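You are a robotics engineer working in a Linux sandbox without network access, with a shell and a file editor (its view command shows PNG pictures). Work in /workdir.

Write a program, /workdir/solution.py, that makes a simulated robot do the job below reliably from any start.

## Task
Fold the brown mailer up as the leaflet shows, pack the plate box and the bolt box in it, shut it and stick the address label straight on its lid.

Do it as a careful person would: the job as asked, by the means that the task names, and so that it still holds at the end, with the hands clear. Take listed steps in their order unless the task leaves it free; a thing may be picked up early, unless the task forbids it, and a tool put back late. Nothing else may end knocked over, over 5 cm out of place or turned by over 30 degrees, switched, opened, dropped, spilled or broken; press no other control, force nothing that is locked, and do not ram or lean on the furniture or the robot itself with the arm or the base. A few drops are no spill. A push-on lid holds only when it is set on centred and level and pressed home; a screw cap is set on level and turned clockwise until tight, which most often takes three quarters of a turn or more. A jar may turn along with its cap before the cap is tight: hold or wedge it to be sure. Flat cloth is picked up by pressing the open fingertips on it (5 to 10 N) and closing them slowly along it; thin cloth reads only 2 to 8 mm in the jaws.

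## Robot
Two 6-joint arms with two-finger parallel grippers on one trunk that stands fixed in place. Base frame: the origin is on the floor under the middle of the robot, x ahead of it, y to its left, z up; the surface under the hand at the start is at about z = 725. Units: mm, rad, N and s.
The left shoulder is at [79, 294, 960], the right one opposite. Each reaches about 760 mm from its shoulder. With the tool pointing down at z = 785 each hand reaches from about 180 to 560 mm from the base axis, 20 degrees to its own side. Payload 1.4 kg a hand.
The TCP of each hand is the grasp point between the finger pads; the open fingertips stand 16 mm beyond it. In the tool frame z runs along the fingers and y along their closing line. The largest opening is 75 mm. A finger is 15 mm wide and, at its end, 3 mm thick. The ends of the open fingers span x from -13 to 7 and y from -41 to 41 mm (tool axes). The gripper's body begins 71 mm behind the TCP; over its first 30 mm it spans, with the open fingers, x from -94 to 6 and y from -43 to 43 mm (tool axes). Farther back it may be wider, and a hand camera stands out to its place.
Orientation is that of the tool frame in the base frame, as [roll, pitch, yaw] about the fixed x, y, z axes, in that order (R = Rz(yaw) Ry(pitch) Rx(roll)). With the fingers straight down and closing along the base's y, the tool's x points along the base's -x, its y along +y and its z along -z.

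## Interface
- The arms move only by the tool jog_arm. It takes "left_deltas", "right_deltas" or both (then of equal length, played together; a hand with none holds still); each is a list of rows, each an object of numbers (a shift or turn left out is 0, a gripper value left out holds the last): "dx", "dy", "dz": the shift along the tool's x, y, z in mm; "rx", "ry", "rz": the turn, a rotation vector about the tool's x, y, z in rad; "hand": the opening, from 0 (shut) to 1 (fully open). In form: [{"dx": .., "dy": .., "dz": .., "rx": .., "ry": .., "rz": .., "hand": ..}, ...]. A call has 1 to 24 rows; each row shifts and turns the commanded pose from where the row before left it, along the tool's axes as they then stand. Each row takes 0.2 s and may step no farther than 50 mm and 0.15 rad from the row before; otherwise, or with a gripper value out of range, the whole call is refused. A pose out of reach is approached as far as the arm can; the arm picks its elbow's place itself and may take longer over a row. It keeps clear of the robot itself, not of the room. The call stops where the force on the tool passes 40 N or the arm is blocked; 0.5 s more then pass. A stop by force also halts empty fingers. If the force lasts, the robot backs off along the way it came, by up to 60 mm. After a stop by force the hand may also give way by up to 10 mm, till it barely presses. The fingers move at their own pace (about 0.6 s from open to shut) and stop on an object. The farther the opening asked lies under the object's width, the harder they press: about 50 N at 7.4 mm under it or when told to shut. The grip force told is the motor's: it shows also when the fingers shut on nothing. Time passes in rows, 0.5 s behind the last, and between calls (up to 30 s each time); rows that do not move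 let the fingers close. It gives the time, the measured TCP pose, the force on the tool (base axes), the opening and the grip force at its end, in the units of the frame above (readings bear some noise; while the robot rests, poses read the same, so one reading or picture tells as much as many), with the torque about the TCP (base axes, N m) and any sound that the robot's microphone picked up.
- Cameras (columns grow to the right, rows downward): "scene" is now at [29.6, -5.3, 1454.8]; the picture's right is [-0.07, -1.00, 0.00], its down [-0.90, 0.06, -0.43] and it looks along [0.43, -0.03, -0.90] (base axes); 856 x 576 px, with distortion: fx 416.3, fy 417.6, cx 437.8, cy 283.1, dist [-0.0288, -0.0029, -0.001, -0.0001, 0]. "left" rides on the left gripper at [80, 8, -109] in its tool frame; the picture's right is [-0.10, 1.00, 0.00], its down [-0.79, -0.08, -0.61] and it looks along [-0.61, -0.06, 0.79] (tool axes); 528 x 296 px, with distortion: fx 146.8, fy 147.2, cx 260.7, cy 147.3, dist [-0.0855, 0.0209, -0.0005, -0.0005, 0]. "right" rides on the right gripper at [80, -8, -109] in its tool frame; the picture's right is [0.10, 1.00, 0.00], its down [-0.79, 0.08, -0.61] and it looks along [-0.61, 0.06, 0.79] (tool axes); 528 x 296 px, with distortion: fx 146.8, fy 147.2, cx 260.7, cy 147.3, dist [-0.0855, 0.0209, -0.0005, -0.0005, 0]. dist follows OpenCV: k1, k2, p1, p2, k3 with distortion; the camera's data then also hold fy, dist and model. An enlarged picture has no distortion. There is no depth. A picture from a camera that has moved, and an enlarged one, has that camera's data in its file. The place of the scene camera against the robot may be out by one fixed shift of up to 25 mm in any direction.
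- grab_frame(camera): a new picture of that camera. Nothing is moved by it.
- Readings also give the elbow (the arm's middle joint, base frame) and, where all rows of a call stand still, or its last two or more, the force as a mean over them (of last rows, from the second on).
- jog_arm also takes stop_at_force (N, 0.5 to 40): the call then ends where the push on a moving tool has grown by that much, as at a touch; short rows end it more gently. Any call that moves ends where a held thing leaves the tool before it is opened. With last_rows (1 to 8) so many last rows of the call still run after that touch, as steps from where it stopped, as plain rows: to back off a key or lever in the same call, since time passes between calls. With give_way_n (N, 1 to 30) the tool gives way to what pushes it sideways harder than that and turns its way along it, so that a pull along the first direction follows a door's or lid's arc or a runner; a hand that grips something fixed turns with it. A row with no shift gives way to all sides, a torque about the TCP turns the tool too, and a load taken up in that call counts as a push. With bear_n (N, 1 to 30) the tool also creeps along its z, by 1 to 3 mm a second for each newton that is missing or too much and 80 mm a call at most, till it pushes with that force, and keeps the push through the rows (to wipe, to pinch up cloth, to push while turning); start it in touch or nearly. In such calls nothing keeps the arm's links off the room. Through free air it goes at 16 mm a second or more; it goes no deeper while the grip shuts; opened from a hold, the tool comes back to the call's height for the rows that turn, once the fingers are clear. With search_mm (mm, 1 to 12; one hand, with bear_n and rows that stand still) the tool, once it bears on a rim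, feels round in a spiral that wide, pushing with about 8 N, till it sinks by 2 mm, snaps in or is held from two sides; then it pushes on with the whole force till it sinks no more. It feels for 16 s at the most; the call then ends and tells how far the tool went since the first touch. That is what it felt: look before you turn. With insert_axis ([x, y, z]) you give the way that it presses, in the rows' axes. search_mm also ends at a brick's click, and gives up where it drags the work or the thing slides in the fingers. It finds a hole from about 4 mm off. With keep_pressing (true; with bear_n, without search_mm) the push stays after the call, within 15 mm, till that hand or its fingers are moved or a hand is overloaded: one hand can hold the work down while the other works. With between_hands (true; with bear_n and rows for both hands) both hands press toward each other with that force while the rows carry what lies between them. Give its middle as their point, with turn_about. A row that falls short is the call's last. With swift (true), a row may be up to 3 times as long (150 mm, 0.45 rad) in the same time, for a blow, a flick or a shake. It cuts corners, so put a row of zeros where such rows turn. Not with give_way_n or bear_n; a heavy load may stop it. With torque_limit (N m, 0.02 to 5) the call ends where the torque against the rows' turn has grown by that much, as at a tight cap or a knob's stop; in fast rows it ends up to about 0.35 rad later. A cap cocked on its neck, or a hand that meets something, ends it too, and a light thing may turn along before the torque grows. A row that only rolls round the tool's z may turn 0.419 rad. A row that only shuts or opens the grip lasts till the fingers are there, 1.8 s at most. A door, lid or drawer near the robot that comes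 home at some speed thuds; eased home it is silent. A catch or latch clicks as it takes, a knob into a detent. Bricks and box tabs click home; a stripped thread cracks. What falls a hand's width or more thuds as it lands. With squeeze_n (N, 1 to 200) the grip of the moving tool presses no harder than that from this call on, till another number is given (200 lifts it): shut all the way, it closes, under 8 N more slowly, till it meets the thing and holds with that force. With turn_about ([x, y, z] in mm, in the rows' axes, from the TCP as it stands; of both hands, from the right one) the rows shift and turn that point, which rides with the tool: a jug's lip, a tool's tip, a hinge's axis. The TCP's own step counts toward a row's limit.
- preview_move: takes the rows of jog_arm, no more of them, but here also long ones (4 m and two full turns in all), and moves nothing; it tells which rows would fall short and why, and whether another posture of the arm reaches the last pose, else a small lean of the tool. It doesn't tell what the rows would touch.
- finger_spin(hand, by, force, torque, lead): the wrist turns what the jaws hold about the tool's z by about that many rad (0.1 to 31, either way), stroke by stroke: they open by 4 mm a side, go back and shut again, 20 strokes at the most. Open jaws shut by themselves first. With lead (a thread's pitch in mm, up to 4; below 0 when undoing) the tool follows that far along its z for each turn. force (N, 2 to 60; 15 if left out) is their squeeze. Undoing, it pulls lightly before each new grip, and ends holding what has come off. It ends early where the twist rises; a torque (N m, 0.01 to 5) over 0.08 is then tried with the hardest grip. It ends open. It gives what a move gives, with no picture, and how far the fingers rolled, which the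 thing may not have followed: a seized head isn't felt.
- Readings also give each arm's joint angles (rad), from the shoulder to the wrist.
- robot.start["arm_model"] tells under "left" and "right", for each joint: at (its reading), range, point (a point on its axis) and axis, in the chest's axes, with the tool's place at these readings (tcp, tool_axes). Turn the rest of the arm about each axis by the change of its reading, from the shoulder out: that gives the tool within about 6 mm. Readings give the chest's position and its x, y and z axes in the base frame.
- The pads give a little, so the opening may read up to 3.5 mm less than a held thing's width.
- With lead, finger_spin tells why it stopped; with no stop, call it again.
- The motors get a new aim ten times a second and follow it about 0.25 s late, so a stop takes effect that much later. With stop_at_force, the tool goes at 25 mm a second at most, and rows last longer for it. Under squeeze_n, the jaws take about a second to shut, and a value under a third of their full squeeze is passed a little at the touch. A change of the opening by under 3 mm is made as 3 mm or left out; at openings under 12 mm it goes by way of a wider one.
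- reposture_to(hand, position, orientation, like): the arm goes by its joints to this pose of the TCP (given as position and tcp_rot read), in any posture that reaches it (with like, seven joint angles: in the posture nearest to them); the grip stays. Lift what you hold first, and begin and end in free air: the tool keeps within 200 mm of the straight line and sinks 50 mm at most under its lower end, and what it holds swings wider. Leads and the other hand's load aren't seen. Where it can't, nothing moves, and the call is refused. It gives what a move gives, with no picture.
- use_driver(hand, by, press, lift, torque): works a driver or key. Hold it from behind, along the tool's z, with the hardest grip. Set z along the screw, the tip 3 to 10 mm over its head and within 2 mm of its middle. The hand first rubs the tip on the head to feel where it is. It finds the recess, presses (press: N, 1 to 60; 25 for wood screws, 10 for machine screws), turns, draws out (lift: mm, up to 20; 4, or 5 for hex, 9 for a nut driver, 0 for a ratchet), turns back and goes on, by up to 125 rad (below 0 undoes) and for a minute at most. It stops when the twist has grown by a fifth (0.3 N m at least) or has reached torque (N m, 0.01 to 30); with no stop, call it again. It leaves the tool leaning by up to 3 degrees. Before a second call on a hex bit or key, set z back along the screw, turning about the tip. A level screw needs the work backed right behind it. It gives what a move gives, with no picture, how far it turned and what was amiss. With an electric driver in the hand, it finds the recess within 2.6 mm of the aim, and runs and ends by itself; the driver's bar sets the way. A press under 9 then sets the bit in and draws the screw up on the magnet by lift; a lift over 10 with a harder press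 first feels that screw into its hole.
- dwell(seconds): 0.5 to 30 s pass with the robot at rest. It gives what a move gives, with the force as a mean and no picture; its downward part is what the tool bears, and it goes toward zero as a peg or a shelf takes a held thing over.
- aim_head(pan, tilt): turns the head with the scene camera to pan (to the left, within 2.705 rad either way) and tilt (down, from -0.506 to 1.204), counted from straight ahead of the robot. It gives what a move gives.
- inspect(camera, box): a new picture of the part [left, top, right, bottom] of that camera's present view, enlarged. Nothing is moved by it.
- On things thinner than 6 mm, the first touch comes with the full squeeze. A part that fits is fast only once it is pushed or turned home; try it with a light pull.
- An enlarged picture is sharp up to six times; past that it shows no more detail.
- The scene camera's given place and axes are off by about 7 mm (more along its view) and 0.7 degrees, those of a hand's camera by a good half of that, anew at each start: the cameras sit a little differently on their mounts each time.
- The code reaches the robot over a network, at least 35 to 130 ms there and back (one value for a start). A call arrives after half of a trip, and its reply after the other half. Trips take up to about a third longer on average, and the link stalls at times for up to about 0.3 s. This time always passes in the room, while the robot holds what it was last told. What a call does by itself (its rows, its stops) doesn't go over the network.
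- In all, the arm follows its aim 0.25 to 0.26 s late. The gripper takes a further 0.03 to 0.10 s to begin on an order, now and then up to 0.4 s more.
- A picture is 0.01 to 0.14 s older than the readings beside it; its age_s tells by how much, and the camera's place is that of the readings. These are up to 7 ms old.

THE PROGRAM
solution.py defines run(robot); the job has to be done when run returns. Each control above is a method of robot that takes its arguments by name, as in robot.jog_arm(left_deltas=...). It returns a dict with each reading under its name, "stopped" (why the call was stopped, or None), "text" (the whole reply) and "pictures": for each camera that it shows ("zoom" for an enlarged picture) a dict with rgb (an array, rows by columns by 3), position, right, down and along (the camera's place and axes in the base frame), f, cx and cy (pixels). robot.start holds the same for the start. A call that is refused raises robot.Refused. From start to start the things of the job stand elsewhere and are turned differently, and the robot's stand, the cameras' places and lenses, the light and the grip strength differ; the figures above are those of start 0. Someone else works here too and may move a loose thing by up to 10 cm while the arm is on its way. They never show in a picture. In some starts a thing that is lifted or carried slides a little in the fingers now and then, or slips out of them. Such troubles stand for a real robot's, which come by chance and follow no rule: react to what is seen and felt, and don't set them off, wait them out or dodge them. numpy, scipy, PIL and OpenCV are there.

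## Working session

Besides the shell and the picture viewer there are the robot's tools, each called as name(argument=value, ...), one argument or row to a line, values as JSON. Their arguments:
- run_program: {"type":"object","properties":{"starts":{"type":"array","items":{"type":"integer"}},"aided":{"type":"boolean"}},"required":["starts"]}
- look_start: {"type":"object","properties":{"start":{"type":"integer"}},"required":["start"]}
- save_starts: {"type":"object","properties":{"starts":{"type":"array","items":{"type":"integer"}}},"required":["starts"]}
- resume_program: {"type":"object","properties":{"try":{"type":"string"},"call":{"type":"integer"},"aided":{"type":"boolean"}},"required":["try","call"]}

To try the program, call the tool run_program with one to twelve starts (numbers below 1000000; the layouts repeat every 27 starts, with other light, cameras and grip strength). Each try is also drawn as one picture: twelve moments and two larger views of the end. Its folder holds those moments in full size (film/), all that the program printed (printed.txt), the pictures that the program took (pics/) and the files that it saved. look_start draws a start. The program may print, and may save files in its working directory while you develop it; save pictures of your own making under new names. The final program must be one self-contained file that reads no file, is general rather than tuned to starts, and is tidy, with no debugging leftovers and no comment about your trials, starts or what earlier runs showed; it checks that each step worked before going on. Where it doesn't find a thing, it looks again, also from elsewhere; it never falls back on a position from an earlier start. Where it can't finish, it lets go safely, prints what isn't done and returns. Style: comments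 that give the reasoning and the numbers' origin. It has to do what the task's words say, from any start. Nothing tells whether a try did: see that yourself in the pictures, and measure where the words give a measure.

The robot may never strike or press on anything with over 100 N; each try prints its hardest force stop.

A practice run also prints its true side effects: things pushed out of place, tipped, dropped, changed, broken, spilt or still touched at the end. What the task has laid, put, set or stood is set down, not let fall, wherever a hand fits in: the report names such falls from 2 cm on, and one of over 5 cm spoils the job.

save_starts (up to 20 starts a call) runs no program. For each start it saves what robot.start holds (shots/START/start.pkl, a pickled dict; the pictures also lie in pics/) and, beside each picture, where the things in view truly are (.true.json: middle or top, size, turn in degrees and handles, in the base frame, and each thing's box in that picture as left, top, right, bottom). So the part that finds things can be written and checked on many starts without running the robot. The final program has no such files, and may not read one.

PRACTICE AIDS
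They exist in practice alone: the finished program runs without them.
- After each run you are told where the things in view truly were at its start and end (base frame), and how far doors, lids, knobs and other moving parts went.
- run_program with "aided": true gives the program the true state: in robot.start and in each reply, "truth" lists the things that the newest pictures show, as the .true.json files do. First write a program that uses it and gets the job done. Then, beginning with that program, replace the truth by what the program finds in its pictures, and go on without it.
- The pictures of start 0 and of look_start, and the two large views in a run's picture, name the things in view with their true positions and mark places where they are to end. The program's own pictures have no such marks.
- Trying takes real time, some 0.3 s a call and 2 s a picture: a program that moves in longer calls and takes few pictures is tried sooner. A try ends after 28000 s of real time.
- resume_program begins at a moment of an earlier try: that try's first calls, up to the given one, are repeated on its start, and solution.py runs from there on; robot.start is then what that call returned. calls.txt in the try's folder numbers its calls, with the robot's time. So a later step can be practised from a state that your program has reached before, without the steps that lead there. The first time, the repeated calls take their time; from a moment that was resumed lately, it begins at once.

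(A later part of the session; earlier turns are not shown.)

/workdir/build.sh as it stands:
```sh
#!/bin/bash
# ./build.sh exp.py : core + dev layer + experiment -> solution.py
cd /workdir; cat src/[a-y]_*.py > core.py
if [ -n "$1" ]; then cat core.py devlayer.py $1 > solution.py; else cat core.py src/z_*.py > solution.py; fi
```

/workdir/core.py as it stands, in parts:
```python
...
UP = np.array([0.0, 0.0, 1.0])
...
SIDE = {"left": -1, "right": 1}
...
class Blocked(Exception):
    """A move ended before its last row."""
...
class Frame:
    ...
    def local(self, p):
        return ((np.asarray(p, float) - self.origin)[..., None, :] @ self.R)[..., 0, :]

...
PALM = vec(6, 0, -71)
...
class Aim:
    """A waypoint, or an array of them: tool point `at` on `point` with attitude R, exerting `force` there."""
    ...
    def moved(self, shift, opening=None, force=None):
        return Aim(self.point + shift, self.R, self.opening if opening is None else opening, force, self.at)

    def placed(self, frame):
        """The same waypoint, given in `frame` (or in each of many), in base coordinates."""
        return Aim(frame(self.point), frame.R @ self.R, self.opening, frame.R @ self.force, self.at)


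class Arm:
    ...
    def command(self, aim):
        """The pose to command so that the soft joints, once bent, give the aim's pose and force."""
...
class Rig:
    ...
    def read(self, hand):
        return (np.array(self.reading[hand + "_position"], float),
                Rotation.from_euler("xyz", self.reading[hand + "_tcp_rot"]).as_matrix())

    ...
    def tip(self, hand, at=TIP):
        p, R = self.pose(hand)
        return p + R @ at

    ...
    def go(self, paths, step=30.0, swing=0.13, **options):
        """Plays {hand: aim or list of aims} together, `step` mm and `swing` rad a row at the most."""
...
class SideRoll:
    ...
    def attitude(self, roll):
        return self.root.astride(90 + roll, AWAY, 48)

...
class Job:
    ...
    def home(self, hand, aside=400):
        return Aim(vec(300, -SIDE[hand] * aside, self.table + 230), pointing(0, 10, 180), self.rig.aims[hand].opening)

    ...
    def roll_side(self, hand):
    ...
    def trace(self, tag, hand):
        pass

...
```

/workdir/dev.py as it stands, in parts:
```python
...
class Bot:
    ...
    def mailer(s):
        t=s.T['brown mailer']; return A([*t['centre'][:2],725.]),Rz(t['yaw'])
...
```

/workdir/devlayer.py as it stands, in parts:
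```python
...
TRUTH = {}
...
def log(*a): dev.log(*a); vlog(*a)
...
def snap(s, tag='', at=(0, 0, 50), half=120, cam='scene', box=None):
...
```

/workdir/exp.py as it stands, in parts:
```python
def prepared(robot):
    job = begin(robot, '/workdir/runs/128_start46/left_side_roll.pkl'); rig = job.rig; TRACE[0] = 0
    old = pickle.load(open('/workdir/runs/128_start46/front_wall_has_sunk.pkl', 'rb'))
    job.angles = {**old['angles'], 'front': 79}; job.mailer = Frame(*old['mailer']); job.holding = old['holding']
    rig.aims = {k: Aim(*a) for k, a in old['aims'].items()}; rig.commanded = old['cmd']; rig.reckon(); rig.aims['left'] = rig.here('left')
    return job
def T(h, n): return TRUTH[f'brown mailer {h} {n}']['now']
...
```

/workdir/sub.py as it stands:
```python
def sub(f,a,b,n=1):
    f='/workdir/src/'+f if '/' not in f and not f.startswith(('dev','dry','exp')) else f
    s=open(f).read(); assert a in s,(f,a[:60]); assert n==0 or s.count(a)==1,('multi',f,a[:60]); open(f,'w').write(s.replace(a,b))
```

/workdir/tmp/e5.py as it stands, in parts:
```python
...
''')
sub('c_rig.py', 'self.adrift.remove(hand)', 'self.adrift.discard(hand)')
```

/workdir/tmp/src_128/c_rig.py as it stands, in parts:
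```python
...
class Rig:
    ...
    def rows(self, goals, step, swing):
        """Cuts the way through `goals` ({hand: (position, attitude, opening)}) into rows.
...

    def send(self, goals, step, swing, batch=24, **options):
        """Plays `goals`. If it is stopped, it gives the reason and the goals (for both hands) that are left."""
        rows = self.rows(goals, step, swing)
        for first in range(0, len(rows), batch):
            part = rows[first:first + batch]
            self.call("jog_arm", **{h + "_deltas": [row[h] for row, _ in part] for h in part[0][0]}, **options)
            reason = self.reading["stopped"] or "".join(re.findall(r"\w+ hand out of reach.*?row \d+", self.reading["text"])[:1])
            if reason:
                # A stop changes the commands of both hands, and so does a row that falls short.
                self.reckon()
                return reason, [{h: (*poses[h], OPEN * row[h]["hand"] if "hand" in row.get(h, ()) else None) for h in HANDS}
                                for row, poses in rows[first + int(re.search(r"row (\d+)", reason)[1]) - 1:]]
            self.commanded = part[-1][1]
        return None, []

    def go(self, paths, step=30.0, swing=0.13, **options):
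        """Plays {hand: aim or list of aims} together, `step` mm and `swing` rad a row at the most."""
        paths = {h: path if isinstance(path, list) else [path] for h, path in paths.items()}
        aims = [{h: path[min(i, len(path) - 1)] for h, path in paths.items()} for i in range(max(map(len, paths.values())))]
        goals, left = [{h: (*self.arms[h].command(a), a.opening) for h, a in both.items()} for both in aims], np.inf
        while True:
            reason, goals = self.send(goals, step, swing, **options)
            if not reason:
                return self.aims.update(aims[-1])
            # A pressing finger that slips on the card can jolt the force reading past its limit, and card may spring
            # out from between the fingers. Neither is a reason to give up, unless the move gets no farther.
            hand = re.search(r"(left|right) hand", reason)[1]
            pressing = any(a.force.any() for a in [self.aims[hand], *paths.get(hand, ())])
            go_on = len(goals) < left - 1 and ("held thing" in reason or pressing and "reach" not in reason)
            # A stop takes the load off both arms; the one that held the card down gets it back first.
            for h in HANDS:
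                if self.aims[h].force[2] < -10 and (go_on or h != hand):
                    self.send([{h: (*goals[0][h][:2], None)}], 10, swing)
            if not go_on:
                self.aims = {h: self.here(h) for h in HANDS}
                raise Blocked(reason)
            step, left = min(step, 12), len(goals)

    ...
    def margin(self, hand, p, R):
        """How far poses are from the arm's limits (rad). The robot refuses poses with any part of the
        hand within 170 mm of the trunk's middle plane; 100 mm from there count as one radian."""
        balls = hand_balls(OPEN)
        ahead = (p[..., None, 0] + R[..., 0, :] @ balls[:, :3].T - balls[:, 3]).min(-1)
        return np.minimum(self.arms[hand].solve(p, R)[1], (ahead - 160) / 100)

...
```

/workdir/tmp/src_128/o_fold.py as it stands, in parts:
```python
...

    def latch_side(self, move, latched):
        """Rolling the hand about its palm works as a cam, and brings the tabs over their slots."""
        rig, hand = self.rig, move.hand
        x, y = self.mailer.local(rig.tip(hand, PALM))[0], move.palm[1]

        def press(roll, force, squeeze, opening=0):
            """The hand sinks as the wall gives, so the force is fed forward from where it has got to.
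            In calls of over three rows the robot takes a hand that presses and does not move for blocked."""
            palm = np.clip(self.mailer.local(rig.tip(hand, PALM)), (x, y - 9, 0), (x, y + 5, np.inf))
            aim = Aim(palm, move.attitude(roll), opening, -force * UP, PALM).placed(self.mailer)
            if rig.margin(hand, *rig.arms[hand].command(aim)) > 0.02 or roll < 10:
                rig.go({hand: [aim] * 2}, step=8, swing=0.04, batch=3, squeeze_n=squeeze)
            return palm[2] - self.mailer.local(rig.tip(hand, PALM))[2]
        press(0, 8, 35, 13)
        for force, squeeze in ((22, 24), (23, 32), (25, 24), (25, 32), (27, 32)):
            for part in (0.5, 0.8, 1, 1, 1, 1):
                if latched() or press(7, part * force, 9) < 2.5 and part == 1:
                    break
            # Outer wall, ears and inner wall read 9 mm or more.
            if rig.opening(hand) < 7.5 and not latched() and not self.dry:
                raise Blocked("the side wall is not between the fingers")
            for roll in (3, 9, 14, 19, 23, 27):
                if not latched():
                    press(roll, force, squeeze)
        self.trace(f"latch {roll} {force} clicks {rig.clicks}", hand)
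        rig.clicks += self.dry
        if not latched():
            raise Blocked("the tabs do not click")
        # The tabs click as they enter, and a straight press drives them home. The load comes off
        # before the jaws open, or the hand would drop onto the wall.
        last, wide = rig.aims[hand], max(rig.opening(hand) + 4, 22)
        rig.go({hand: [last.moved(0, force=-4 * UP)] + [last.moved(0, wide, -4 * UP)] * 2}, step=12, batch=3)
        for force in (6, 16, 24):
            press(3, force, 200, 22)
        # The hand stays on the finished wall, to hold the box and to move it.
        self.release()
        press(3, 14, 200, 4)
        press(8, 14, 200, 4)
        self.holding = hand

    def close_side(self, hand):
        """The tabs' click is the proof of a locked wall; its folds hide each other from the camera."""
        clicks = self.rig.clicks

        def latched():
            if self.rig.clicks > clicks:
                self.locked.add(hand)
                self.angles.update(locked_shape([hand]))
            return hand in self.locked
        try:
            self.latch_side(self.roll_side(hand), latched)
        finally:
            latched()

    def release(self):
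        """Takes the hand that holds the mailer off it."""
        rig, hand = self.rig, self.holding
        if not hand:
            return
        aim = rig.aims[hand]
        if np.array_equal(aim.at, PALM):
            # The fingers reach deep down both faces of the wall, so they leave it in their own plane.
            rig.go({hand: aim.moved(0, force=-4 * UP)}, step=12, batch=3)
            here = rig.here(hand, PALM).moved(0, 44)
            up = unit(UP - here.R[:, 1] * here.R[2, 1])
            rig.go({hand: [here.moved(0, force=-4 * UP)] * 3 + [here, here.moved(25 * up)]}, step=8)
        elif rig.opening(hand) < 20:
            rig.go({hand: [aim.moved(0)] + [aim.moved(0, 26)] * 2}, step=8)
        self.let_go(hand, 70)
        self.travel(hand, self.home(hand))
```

```bash
cd /workdir; python3 why.py runs/128_start46/left_side_roll.pkl "
np.set_printoptions(precision=1)
m=SideRoll('left')
for a in m.close: print(a.point, round(a.opening,1), 'palm', a.tcp+a.R@PALM, 'inner tip', a.tcp+a.R@fingertip(a.R,-m.root.flat,a.opening), a.force)
print(m.palm, m.root.flat)
"; for s in 6 21 25 35 36 41 46 47 53; do echo "-- $s"; awk '/== .*right side roll/{f=1} f&&/roll_side|latch_side/' runs/128_start$s/verbose.txt | awk '/latch_side/{c++} c<2' | tail -4 | sed -E 's/^([0-9]+)s ([a-z_]+):[0-9]+/\2/; s/ l e\[[^]]*\] F(\[[^]]*\]) w[^ ]*//' | cut -c1-140; done
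```

```text
[-111.9   29.    53.3] 55.8 palm [-109.4  -35.   118.9] inner tip [-59.   29.   76.8] [-0. -0. -4.]
[-111.9   29.    47.8] 52.6 palm [-106.4  -35.   112.5] inner tip [-60.6  29.   66.5] [-0. -0. -4.]
[-111.9   29.    44.7] 48.4 palm [-104.   -35.   108.3] inner tip [-63.5  29.   58.5] [-0. -0. -4.]
[-111.9   29.    42. ] 43.3 palm [-102.   -35.   104.4] inner tip [-67.6  29.   51.5] [-0.  -0.  -3.3]
[-112.    29.    39.7] 38.1 palm [-100.3  -35.   100.9] inner tip [-72.2  29.   45.3] [-0.  -0.  -2.7]
[-112.    29.    36.4] 32.0 palm [-99.5 -35.   96.5] inner tip [-78.1  29.   39. ] [-0.  -0.  -1.9]
[-112.    29.    31.9] 25.2 palm [-99.6 -35.   91.2] inner tip [-84.8  29.   32.5] [-0. -0. -1.]
[-112.    29.    27.7] 17.3 palm [-102.3  -35.    86.7] inner tip [-92.7  29.   27.7] [-0.  -0.  -0.1]
[-104.8  -35.    77.5] [-1.  0.  0.]
-- 6
roll_side r e[3 -9 -8] F[0 -1 2] w43/0 
roll_side r e[2 -8 -5] F[1 -2 3] w38/0 | Rtop=80
roll_side r e[-2 -2 10] F[1 -2 3] w18/10 | Rinner=62 Rtop=98
latch_side r e[0 -0 -2] F[1 0 8] w18/27 | Rinner=64 Rtop=96
-- 21
roll_side r e[7 -5 -8] F[2 -0 2] w43/0 | Rinner=105
roll_side r e[5 -4 -6] F[2 -0 1] w38/0 | Rinner=112
roll_side r e[3 -0 9] F[3 -3 6] w19/15 | Rbe=90 Rfe=90 Rinner=136 Rtop=22
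latch_side r e[2 -1 -3] F[2 -1 5] w14/14 | Rinner=130 Rtop=38
-- 25
roll_side r e[7 -5 -6] F[1 -1 2] w36/2 | Rtop=76
roll_side r e[5 -5 -6] F[1 -1 3] w37/1 
roll_side r e[2 -0 7] F[3 -3 3] w19/18 | Rbe=90 Rfe=90 Rinner=62 Rtop=98
latch_side r e[1 0 -1] F[4 -2 8] w19/27 | Rinner=66 Rtop=94
-- 35
roll_side r e[-2 -4 -2] F[-0 -0 2] w43/1 
roll_side r e[-3 -3 -1] F[2 1 3] w38/0 | Rtop=72
roll_side r e[-4 -0 12] F[4 -3 4] w17/10 | Rfe=90 Rinner=62 Rtop=98
latch_side r e[-2 -3 0] F[-0 0 8] w16/32 | Rinner=65 Rtop=96
-- 36
roll_side r e[-1 -8 -5] F[0 -1 3] w43/0 
roll_side r e[-2 -7 -3] F[0 -0 2] w38/0 | Rinner=47 Rtop=77
roll_side r e[-4 -0 9] F[2 -3 3] w18/6 | Rbe=91 Rfe=91 Rinner=62 Rtop=98
latch_side r e[-1 -2 -0] F[2 -0 8] w18/28 | Rinner=64
-- 41
roll_side r e[ 7 -11 -14] F[1 -1 1] w43/0 | Rinner=116
roll_side r e[ 7 -10 -12] F[1 -1 1] w38/0 | Rinner=125 Router=88
roll_side r e[4 -1 7] F[1 -1 1] w18/2 | Rbe=90 Rinner=130 Router=90 Rtop=33 M[423 244 727]-72
latch_side r e[2 -1 -4] F[0 1 6] w13/4 | Rfe=90 Rinner=125 Rtop=46
-- 46
roll_side r e[5 -7 -6] F[0 1 2] w43/1 | Rinner=83
roll_side r e[5 -5 -4] F[0 -1 1] w39/0 | Rinner=93 Router=89
roll_side r e[5 2 2] F[1 -2 2] w18/6 | Rbe=90 Rfe=90 Rinner=131
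latch_side r e[3 -1 -3] F[-0 1 4] w13/3 | Rinner=124 Rtop=48 M[418 -55 727]-102
-- 47
roll_side r e[1 -9 -9] F[-1 -1 2] w43/0 
roll_side r e[1 -8 -7] F[0 -1 2] w38/0 | Rinner=118 Router=88 Rtop=10
roll_side r e[-2 -2 6] F[1 -1 2] w20/16 | Rbe=90 Rinner=137 Router=90 Rtop=21
latch_side r e[2 -1 -2] F[-1 0 5] w14/7 | Rinner=127 Rtop=42
-- 53
roll_side r e[ 8 -5 -10] F[2 -1 2] w43/0 | Rinner=103
roll_side r e[7 -4 -8] F[2 -0 1] w38/0 | Rinner=112 Rtop=18
roll_side r e[5 -1 8] F[3 -2 2] w19/9 | Rbe=90 Rfe=90 Rinner=135 Rtop=24
latch_side r e[3 -0 -2] F[-0 -1 6] w14/8 | Rinner=128 Rtop=40
```

```bash
cd /workdir; cat >> tmp/lat.py <<'EOF'
def rolled_open(job, hand, last=3):
    play = Job.play
    def cut(s, h, aims, **kw):
        if sys._getframe(1).f_code.co_name == 'roll_side' and len(aims) == 3 and aims[-1].opening < 20 and aims[0].opening > 25: aims = aims[:3 - last]
        if aims: play(s, h, aims, **kw)
    Job.play = cut
    return job.roll_side(hand)
def steps(job, move, L):
    self, rig, hand = job, job.rig, move.hand
    clicks = rig.clicks; y = move.palm[1]
    for roll, force, squeeze, opening, x in L:
        now = self.mailer.local(rig.tip(hand, PALM))
        palm = np.clip(now, (SIDE[hand] * x, y - 9, 0), (SIDE[hand] * x, y + 5, np.inf))
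        aim = Aim(palm, move.attitude(roll), opening, -force * UP, PALM).placed(self.mailer)
        rig.go({hand: [aim] * 2}, step=8, swing=0.04, squeeze_n=squeeze)
        Tq = rig.read(hand)[1].T @ rig.reading[hand + '_wrist_torque']
        log(f"r{roll} f{force} s{squeeze} o{opening} x{x}: palm {self.mailer.local(rig.tip(hand, PALM))} tip {self.mailer.local(rig.tip(hand))} F{self.mailer.R.T @ rig.force(hand)} w{rig.opening(hand):.0f}/{rig.squeeze(hand):.0f} T{Tq[0]:.1f},{Tq[1]:.1f} t{T(hand, 'wall top'):.0f}/{T(hand, 'inner wall'):.0f}/{T(hand, 'outer wall'):.0f} fb {TRUTH['brown mailer front wall']['now']:.0f}/{TRUTH['brown mailer back wall']['now']:.0f}", 'CLICK' * (rig.clicks > clicks))
        if rig.clicks > clicks: break
EOF
cat tmp/lat.py > exp.py; cat >> exp.py <<'EOF'
@guarded
def run(robot):
    job = prepared(robot); rig = job.rig
    move = rolled_open(job, 'left')
    steps(job, move, [(-12, 5, 9, 36, 98), (-10, 8, 9, 34, 98), (-8, 11, 9, 32, 98), (-6, 14, 9, 30, 98), (-6, 17, 9, 30, 98), (-6, 17, 9, 30, 98), (-6, 19, 9, 30, 98), (-4, 19, 9, 26, 100), (-2, 19, 9, 22, 101),
         (0, 19, 9, 18, 103), (0, 19, 9, 14, 105), (0, 19, 9, 0, 106), (3, 19, 14, 0, 106), (7, 19, 14, 0, 106), (12, 19, 18, 0, 106), (17, 19, 18, 0, 106), (22, 19, 24, 0, 106), (27, 19, 24, 0, 106)])
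    job.snap('end', half=90)
EOF
./build.sh exp.py
```

```text
(no output)
```

resume_program(
  try="128_start46",
  call=340,
  aided=true,
)

```text
start 46: the program ran to its end; ended at 793 s after 57 calls; force stops 0; side effects: kit box is still touched; kit box left side is still touched; kit box left inner is still touched; kit box flap is still touched; kit box left roll is still touched; picture: runs/135_start46/film.png
truly, at the start (base frame, mm): brown mailer middle [404.0, -72.0, 726.0], turned -84.0 degrees; plate box middle [614.0, 245.0, 735.0], turned 79.0 degrees; brown mailer inside top [408.0, -72.0, 728.0], turned -84.0 degrees; bolt box middle [399.0, 259.0, 734.0], turned 28.0 degrees; address label middle [604.0, -408.0, 800.0], turned -93.0 degrees; brown mailer right front ear middle [327.0, -213.0, 726.0], turned to -0.0 degrees (shut 90.0, open 0.0); brown mailer left front ear middle [299.0, 50.0, 726.0], turned to -0.0 degrees (shut 90.0, open 0.0); brown mailer left wall top middle [386.0, 102.0, 726.0], turned to 0.0 degrees (shut 90.0, open 0.0); brown mailer left inner wall middle [383.0, 136.0, 726.0], turned to 0.0 degrees (shut 90.0, open 0.0); brown mailer right outer wall middle [419.0, -211.0, 726.0], turned to 0.0 degrees (shut 90.0, open 0.0); brown mailer left outer wall middle [390.0, 67.0, 726.0], turned to 0.0 degrees (shut 90.0, open 0.0); brown mailer front wall middle [312.0, -82.0, 726.0], turned to 0.0 degrees (shut 90.0, open 0.0); brown mailer right wall top middle [422.0, -246.0, 726.0], turned to 0.0 degrees (shut 90.0, open 0.0); brown mailer right inner wall middle [426.0, -280.0, 726.0], turned to 0.0 degrees (shut 90.0, open 0.0); brown mailer right back ear middle [509.0, -194.0, 726.0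], turned to 0.0 degrees (shut 90.0, open 0.0); brown mailer left back ear middle [482.0, 69.0, 726.0], turned to 0.0 degrees (shut 90.0, open 0.0)
truly, at the end (base frame, mm): brown mailer middle [408.0, -45.0, 726.0], turned -100.0 degrees; plate box middle [614.0, 245.0, 735.0], turned 79.0 degrees; brown mailer inside top [412.0, -46.0, 728.0], turned -100.0 degrees; bolt box middle [399.0, 259.0, 734.0], turned 28.0 degrees; brown mailer left outer wall middle [427.0, 61.0, 758.0], turned to 90.4 degrees (shut 90.0, open 0.0); brown mailer left inner wall middle [426.0, 55.0, 760.0], turned to 103.1 degrees (shut 90.0, open 0.0); brown mailer left back ear middle [463.0, 51.0, 760.0], turned to 90.0 degrees (shut 90.0, open 0.0); brown mailer left wall top middle [426.0, 57.0, 790.0], turned to 77.2 degrees (shut 90.0, open 0.0); brown mailer left front ear middle [389.0, 64.0, 760.0], turned to 90.0 degrees (shut 90.0, open 0.0); brown mailer right outer wall middle [383.0, -183.0, 727.0], turned to 0.0 degrees (shut 90.0, open 0.0); brown mailer right back ear middle [449.0, -187.0, 756.0], turned to -1.1 degrees (shut 90.0, open 0.0); brown mailer right front ear middle [320.0, -164.0, 756.0], turned to -1.4 degrees (shut 90.0, open 0.0); brown mailer right wall top middle [377.0, -217.0, 727.0], turned to 0.5 degrees (shut 90.0, open 0.0); brown mailer back wall middle [472.0, -57.0, 758.0], turned to 83.5 degrees (shut 90.0, open 0.0); brown mailer front wall middle [344.0, -34.0, 758.0], turned to 83.5 degrees (shut 90.0, open 0.0); brown mailer left lid wing middle [502.0, 59.0, 850.0], turned to 11.3 degrees (shut 90.0, open 0.0)
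truly, parts that move: brown mailer right front ear turns from 90 (shut) to 0 (open) degrees: -0 at the start, -1.4 to -0 on the way, -1.4 at the end; brown mailer left front ear turns from 90 (shut) to 0 (open) degrees: -0 at the start, -0 to 106.4 on the way, 90 at the end; brown mailer left wall top turns from 90 (shut) to 0 (open) degrees: 0 at the start, -0.9 to 77.2 on the way, 77.2 at the end; brown mailer left inner wall turns from 90 (shut) to 0 (open) degrees: 0 at the start, 0 to 114.4 on the way, 103.1 at the end; brown mailer right outer wall turns from 90 (shut) to 0 (open) degrees: 0 at the start, 0 to 0 on the way, 0 at the end; brown mailer left outer wall turns from 90 (shut) to 0 (open) degrees: 0 at the start, 0 to 93 on the way, 90.4 at the end; brown mailer front wall turns from 90 (shut) to 0 (open) degrees: 0 at the start, 0 to 83.5 on the way, 83.5 at the end; brown mailer right wall top turns from 90 (shut) to 0 (open) degrees: 0 at the start, 0 to 0.5 on the way, 0.5 at the end
```

```bash
cd /workdir; d=$(ls -d runs/135*); cat $d/log.txt | sed -E 's/ +/ /g; s/\. / /g; s/\[ /[/g; s/\.\]/]/g; s/; the commanded.*//' | cut -c1-700 | tail -n +9; grep roll_side $d/verbose.txt | tail -3
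```

```text
r-12 f5 s9 o36 x98: palm [-102 -42 102] tip [-92 25 47] F[-1 1 2] w36/1 T-0.0,-0.1 t45/84/89 fb 79/78 
r-10 f8 s9 o34 x98: palm [-100 -44 96] tip [-92 23 41] F[-0 1 4] w33/1 T0.0,-0.1 t46/92/90 fb 79/78 
r-8 f11 s9 o32 x98: palm [-100 -47 90] tip [-93 20 35] F[1 2 5] w32/2 T0.0,-0.1 t45/100/89 fb 79/78 
r-6 f14 s9 o30 x98: palm [-99 -48 84] tip [-94 19 29] F[0 1 8] w30/3 T0.1,-0.0 t43/107/89 fb 79/79 
r-6 f17 s9 o30 x98: palm [-99 -49 76] tip [-93 17 21] F[1 2 9] w30/4 T0.0,-0.1 t45/109/89 fb 79/79 
r-6 f17 s9 o30 x98: palm [-99 -49 73] tip [-94 17 17] F[-1 -2 15] w31/6 T0.2,0.4 t46/109/89 fb 80/80 
r-6 f19 s9 o30 x98: palm [-100 -50 72] tip [-94 17 16] F[-0 -2 20] w30/4 T-0.2,0.9 t48/108/89 fb 80/80 
r-4 f19 s9 o26 x100: palm [-100 -50 71] tip [-95 16 15] F[-2 -3 21] w28/6 T0.1,1.0 t50/109/89 fb 80/80 
r-2 f19 s9 o22 x101: palm [-101 -50 71] tip [-96 16 14] F[-3 -3 23] w25/8 T0.3,1.1 t52/110/90 fb 81/81 
r0 f19 s9 o18 x103: palm [-100 -50 71] tip [-97 17 14] F[0 -2 21] w24/5 T0.3,1.1 t54/109/91 fb 81/81 
r0 f19 s9 o14 x105: palm [-101 -50 71] tip [-98 17 14] F[-2 -1 20] w21/5 T0.4,1.1 t56/110/91 fb 81/81 
r0 f19 s9 o0 x106: palm [-103 -50 70] tip [-100 17 14] F[-2 -1 20] w18/5 T0.3,1.0 t59/110/91 fb 82/82 
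r3 f19 s14 o0 x106: palm [-103 -50 70] tip [-102 16 13] F[-2 -2 20] w13/9 T0.7,1.3 t63/113/90 fb 82/82 
r7 f19 s14 o0 x106: palm [-102 -49 70] tip [-104 17 13] F[-3 -4 22] w11/11 T0.8,0.9 t65/114/90 fb 83/83 
r12 f19 s18 o0 x106: palm [-98 -50 69] tip [-104 17 13] F[-3 -5 23] w12/22 T0.9,1.2 t67/113/90 fb 83/83 
r17 f19 s18 o0 x106: palm [-97 -49 69] tip [-107 18 13] F[-2 -7 22] w16/22 T0.9,0.7 t71/109/90 fb 83/83 
r22 f19 s24 o0 x106: palm [-94 -49 68] tip [-107 18 13] F[-2 -6 22] w19/27 T1.1,1.3 t74/106/90 fb 83/83 
r27 f19 s24 o0 x106: palm [-91 -48 66] tip [-109 19 14] F[-3 -10 24] w23/28 T1.4,0.7 t77/103/90 fb 84/84 
SNAP 0 792s end: Lbe=90 Lfe=90 Linner=103 Louter=90 Ltop=77 Lwing=11 back=84 front=84 | [408.0, -45.0, 726.0] yaw -100 tilt 0
END real 77s cpu 5s sim 792s calls 57
```

```bash
cd /workdir; cat > tmp/e1.py <<'EOF'
from sub import sub
sub('c_rig.py', '''    def send(self, goals, step, swing, batch=24, **options):''', '''    def send(self, goals, step, swing, **options):''')
sub('c_rig.py', '''        for first in range(0, len(rows), batch):
            part = rows[first:first + batch]''', '''        for first in range(0, len(rows), 24):
            part = rows[first:first + 24]''')
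sub('c_rig.py', '''("held thing" in reason or pressing and "reach" not in reason)''', '''("held thing" in reason or pressing and "force" in reason)''')
s = open('src/o_fold.py').read()
a, b = s.index('    def latch_side'), s.index('    def close_side')
s = s[:a] + '''    def latch_side(self, move, latched):
        """Rolling the hand about its palm works as a cam, and draws the inner wall down into its slots."""
        rig, hand = self.rig, move.hand
        x, y = self.mailer.local(rig.tip(hand, PALM))[0], move.palm[1]
        excess = 0.0

        def press(roll, force, squeeze, opening=0):
            """The hand sinks as the wall gives, so the force is fed forward from where it has got to; gives
            how far it sank. With over 22 N on its palm the robot stops, which does the wall no harm."""
            nonlocal excess
            palm = np.clip(self.mailer.local(rig.tip(hand, PALM)), (x, y - 9, 0), (x, y + 5, np.inf))
            aim = Aim(palm, move.attitude(roll), opening, -max(force - excess, 4) * UP, PALM).placed(self.mailer)
            if rig.margin(hand, *rig.arms[hand].command(aim)) > 0.02 or roll < 10:
                try:
                    rig.go({hand: [aim] * 2}, step=8, swing=0.04, squeeze_n=float(squeeze))
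                    excess = np.clip(excess + 0.6 * (rig.force(hand)[2] - force - 2) * (force > 15), 0, 8)
                except Blocked as reason:
                    if "blocked" not in str(reason):
                        raise
                    excess = min(excess + 3, 8)
            return palm[2] - self.mailer.local(rig.tip(hand, PALM))[2]
        press(0, 8, 35, 13)
        for force, squeeze in ((20, 26), (20, 32), (22, 28), (22, 34), (24, 30), (24, 38)):
            for part in (0.5, 0.8, 1, 1, 1, 1):
                if latched() or press(7, part * (force - 2), 9) < 2.5 and part == 1:
                    break
            # Outer wall, ears and inner wall read 9 mm or more.
            if rig.opening(hand) < 7.5 and not latched() and not self.dry:
                raise Blocked("the side wall is not between the fingers")
            # A hard squeeze by an upright hand would only lever the wall's top up against the palm.
            for roll in (5, 10, 15, 20, 24, 28, 32):
                if not latched():
                    press(roll, force, np.interp(roll, (5, 20), (15, squeeze)))
        self.trace(f"latch {roll} {force} clicks {rig.clicks}", hand)
        rig.clicks += self.dry
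        if not latched():
            raise Blocked("the tabs do not click")
        # The tabs click as they enter, and a straight press drives them home. The load comes off
        # before the jaws open, or the hand would drop onto the wall.
        last, wide = rig.aims[hand], max(rig.opening(hand) + 4, 22)
        rig.go({hand: [last.moved(0, force=-4 * UP)] + [last.moved(0, wide, -4 * UP)] * 2}, step=12)
        excess = 0.0
        for force in (6, 16, 22):
            press(3, force, 200, 22)
        # The hand stays on the finished wall, to hold the box and to move it.
        self.release()
        for roll in (3, 8, 8):
            press(roll, 14, 200, 4)
        self.holding = hand

''' + s[b:]
s = s.replace('''force=-4 * UP)}, step=12, batch=3)''', '''force=-4 * UP)}, step=12)''')
open('src/o_fold.py', 'w').write(s)
EOF
PYTHONPATH=. python3 tmp/e1.py; grep -n "batch" src/*.py; cat tmp/lat.py > exp.py; cat >> exp.py <<'EOF'
@guarded
def run(robot):
    job = prepared(robot); rig = job.rig
    job.close_side('left')
    job.snap('end', half=90)
EOF
./build.sh exp.py; ./V 128_start46 '^11[4-9]. latch' 40 | cut -c1-220; grep -n "STOP" runs/128_start46/verbose.txt | tail -5 | cut -c1-220
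```

```text
1141 latch_side l e[7 1 0] F[-2 1 17] w10/33 r e[1 -1 -8] F[1 2 13] w11/11 | Rinner=119 Rtop=60
1142 latch_side l e[7 1 -0] F[-1 2 15] w10/33 r e[1 -0 -2] F[3 -1 20] w11/12 
1144 latch_side l e[7 1 -0] F[-1 1 14] w10/33 r e[4 -1 -1] F[4 -0 24] w10/22 
1145 latch_side l e[7 1 0] F[-2 1 15] w10/33 r e[1 1 1] F[7 -1 24] w11/27 | Rinner=116 Rtop=63
1146 latch_side l e[7 1 0] F[-3 0 16] w10/33 r e[-2 0 -1] F[6 -1 22] w14/27 | Rinner=111 Rtop=69
1148 latch_side l e[7 1 0] F[-0 2 16] w10/33 r e[-4 0 -2] F[7 -2 23] w19/27 | Rinner=106 Rtop=74
1149 latch_side l e[7 1 0] F[-2 1 16] w10/33 r e[-6 0 -1] F[6 -4 21] w22/26 | Rinner=101 Rtop=79
1150s heard: click, click
1150 latch_side l e[7 1 0] F[-2 1 16] w10/33 r e[-8 0 -1] F[6 -2 23] w25/28 | Rinner=99 Rtop=81
1153s right hand out of reach, approached as far as the arm can: row 1 (row 1: the arm would meet the other arm; short by 5.0 mm and 0.017 rad)
 BLOCKED the right side wall is not locked: right hand out of reach, approached as far as the arm can: row 1
1167s right hand out of reach, approached as far as the arm can: row 1 (row 1: the arm would meet the other arm; short by 8.0 mm and 0.035 rad) stoppe
 STOP l F[5 5 0] T[-5 7 -5] q[41 38 0 123 -29 113 18] m0.92 r F[-5 -6 9] T[21 -1 14] q[38 37 0 125 -10 138 31] m0.70 {'squeeze_n': 200}
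 BLOCKED recover: stopped in row 2 (right hand): the arm was blocked
1180s right hand out of reach, approached as far as the arm can: row 6 (row 6: the arm would meet the other arm; short by 11.0 mm and 0.0 rad)
 BLOCKED recover: right hand out of reach, approached as far as the arm can: row 6
1196s stopped in row 16 (left hand): the force on the tool passed its limit at 42 N 
 STOP l F[-1 -4 -5] T[10 -2 4] q[ 0 8 0 115 32 86 -1] m0.97 r F[-2 3 3] T[-3 3 -4] q[48 30 0 118 -39 114 42] m0.85 {}
 BLOCKED recover: stopped in row 16 (left hand): the force on the tool passed its limit at 42 N 
CRASH GiveUp('an arm is stuck') run:2921 persist:2602 <lambda>:2920 fold_side:2673 ensure:2595 recover:2558
SNAP 14 1208s crash: Lbe=90 Lfe=90 Linner=92 Louter=90 Ltop=88 Lwing=17 Rbe=90 Rfe=90 Rinner=102 Router=90 Rtop=77 | [393.0, 187.0, 864.0] yaw -90 til
END real 1619s cpu 130s sim 1208s calls 666
406: STOP l F[-0 2 6] T[-0 8 -1] q[41 36 0 125 -29 114 20] m0.87 r F[-1 0 1] T[-0 -0 0] q[28 38 0 110 23 81 -54] m1.12 {}
408: STOP l F[0 -0 3] T[1 6 1] q[41 36 0 125 -29 114 20] m0.87 r F[-0 0 4] T[-0 -0 -0] q[28 38 0 110 23 81 -54] m1.12 {'squeeze_n': 24}
479: STOP l F[-1 0 5] T[-2 6 -1] q[46 41 0 118 -22 128 13] m0.87 r F[0 -0 1] T[0 -0 -0] q[28 38 0 110 22 81 -52] m1.13 {'squeeze_n': 9}
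568: STOP l F[5 5 0] T[-5 7 -5] q[41 38 0 123 -29 113 18] m0.92 r F[-5 -6 9] T[21 -1 14] q[38 37 0 125 -10 138 31] m0.70 {'squeeze_n': 200}
574: STOP l F[-1 -4 -5] T[10 -2 4] q[ 0 8 0 115 32 86 -1] m0.97 r F[-2 3 3] T[-3 3 -4] q[48 30 0 118 -39 114 42] m0.85 {}
```

resume_program(
  try="128_start46",
  call=340,
  aided=true,
)

```text
start 46: the program ran to its end; ended at 842 s after 84 calls; force stops 0; side effects: kit box left side is still touched; kit box left inner is still touched; kit box left roll is still touched; picture: runs/136_start46/film.png
truly, at the start (base frame, mm): brown mailer middle [404.0, -72.0, 726.0], turned -84.0 degrees; plate box middle [614.0, 245.0, 735.0], turned 79.0 degrees; brown mailer inside top [408.0, -72.0, 728.0], turned -84.0 degrees; bolt box middle [399.0, 259.0, 734.0], turned 28.0 degrees; address label middle [604.0, -408.0, 800.0], turned -93.0 degrees; brown mailer right front ear middle [327.0, -213.0, 726.0], turned to -0.0 degrees (shut 90.0, open 0.0); brown mailer left front ear middle [299.0, 50.0, 726.0], turned to -0.0 degrees (shut 90.0, open 0.0); brown mailer left wall top middle [386.0, 102.0, 726.0], turned to 0.0 degrees (shut 90.0, open 0.0); brown mailer left inner wall middle [383.0, 136.0, 726.0], turned to 0.0 degrees (shut 90.0, open 0.0); brown mailer right outer wall middle [419.0, -211.0, 726.0], turned to 0.0 degrees (shut 90.0, open 0.0); brown mailer left outer wall middle [390.0, 67.0, 726.0], turned to 0.0 degrees (shut 90.0, open 0.0); brown mailer front wall middle [312.0, -82.0, 726.0], turned to 0.0 degrees (shut 90.0, open 0.0); brown mailer right wall top middle [422.0, -246.0, 726.0], turned to 0.0 degrees (shut 90.0, open 0.0); brown mailer right inner wall middle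 [426.0, -280.0, 726.0], turned to 0.0 degrees (shut 90.0, open 0.0); brown mailer right back ear middle [509.0, -194.0, 726.0], turned to 0.0 degrees (shut 90.0, open 0.0); brown mailer left back ear middle [482.0, 69.0, 726.0], turned to 0.0 degrees (shut 90.0, open 0.0)
truly, at the end (base frame, mm): brown mailer middle [413.0, -51.0, 726.0], turned -102.0 degrees; plate box middle [614.0, 245.0, 735.0], turned 79.0 degrees; brown mailer inside top [417.0, -51.0, 728.0], turned -102.0 degrees; bolt box middle [399.0, 259.0, 734.0], turned 28.0 degrees; address label middle [604.0, -408.0, 800.0], turned -93.0 degrees; brown mailer left outer wall middle [434.0, 55.0, 758.0], turned to 90.4 degrees (shut 90.0, open 0.0); brown mailer left inner wall middle [433.0, 49.0, 759.0], turned to 94.8 degrees (shut 90.0, open 0.0); brown mailer left back ear middle [468.0, 45.0, 758.0], turned to 90.0 degrees (shut 90.0, open 0.0); brown mailer left wall top middle [434.0, 51.0, 790.0], turned to 85.6 degrees (shut 90.0, open 0.0); brown mailer left front ear middle [399.0, 59.0, 758.0], turned to 90.0 degrees (shut 90.0, open 0.0); brown mailer left lid wing middle [499.0, 54.0, 851.0], turned to 11.2 degrees (shut 90.0, open 0.0); brown mailer back wall middle [474.0, -63.0, 758.0], turned to 87.4 degrees (shut 90.0, open 0.0); brown mailer front wall middle [351.0, -38.0, 758.0], turned to 87.7 degrees (shut 90.0, open 0.0); brown mailer lid middle [480.0, -64.0, 849.0], turned to -1.3 degrees (shut 90.0, open 0.0); brown mailer tuck flap middle [486.0, -66.0, 937.0], turned to -0.0 degrees (shut 90.0, open 0.0); brown mailer right back ear middle [448.0, -193.0, 757.0], turned to -1.1 degrees (shut 90.0, open 0.0)
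truly, parts that move: brown mailer right front ear turns from 90 (shut) to 0 (open) degrees: -0 at the start, -1.4 to -0 on the way, -1.3 at the end; brown mailer left front ear turns from 90 (shut) to 0 (open) degrees: -0 at the start, -0 to 106.6 on the way, 90 at the end; brown mailer left wall top turns from 90 (shut) to 0 (open) degrees: 0 at the start, -1 to 85.6 on the way, 85.6 at the end; brown mailer left inner wall turns from 90 (shut) to 0 (open) degrees: 0 at the start, 0 to 121.8 on the way, 94.8 at the end; brown mailer right outer wall turns from 90 (shut) to 0 (open) degrees: 0 at the start, 0 to 0 on the way, 0 at the end; brown mailer left outer wall turns from 90 (shut) to 0 (open) degrees: 0 at the start, 0 to 93 on the way, 90.4 at the end; brown mailer front wall turns from 90 (shut) to 0 (open) degrees: 0 at the start, 0 to 87.7 on the way, 87.7 at the end; brown mailer right wall top turns from 90 (shut) to 0 (open) degrees: 0 at the start, 0 to 0.5 on the way, 0.5 at the end
```

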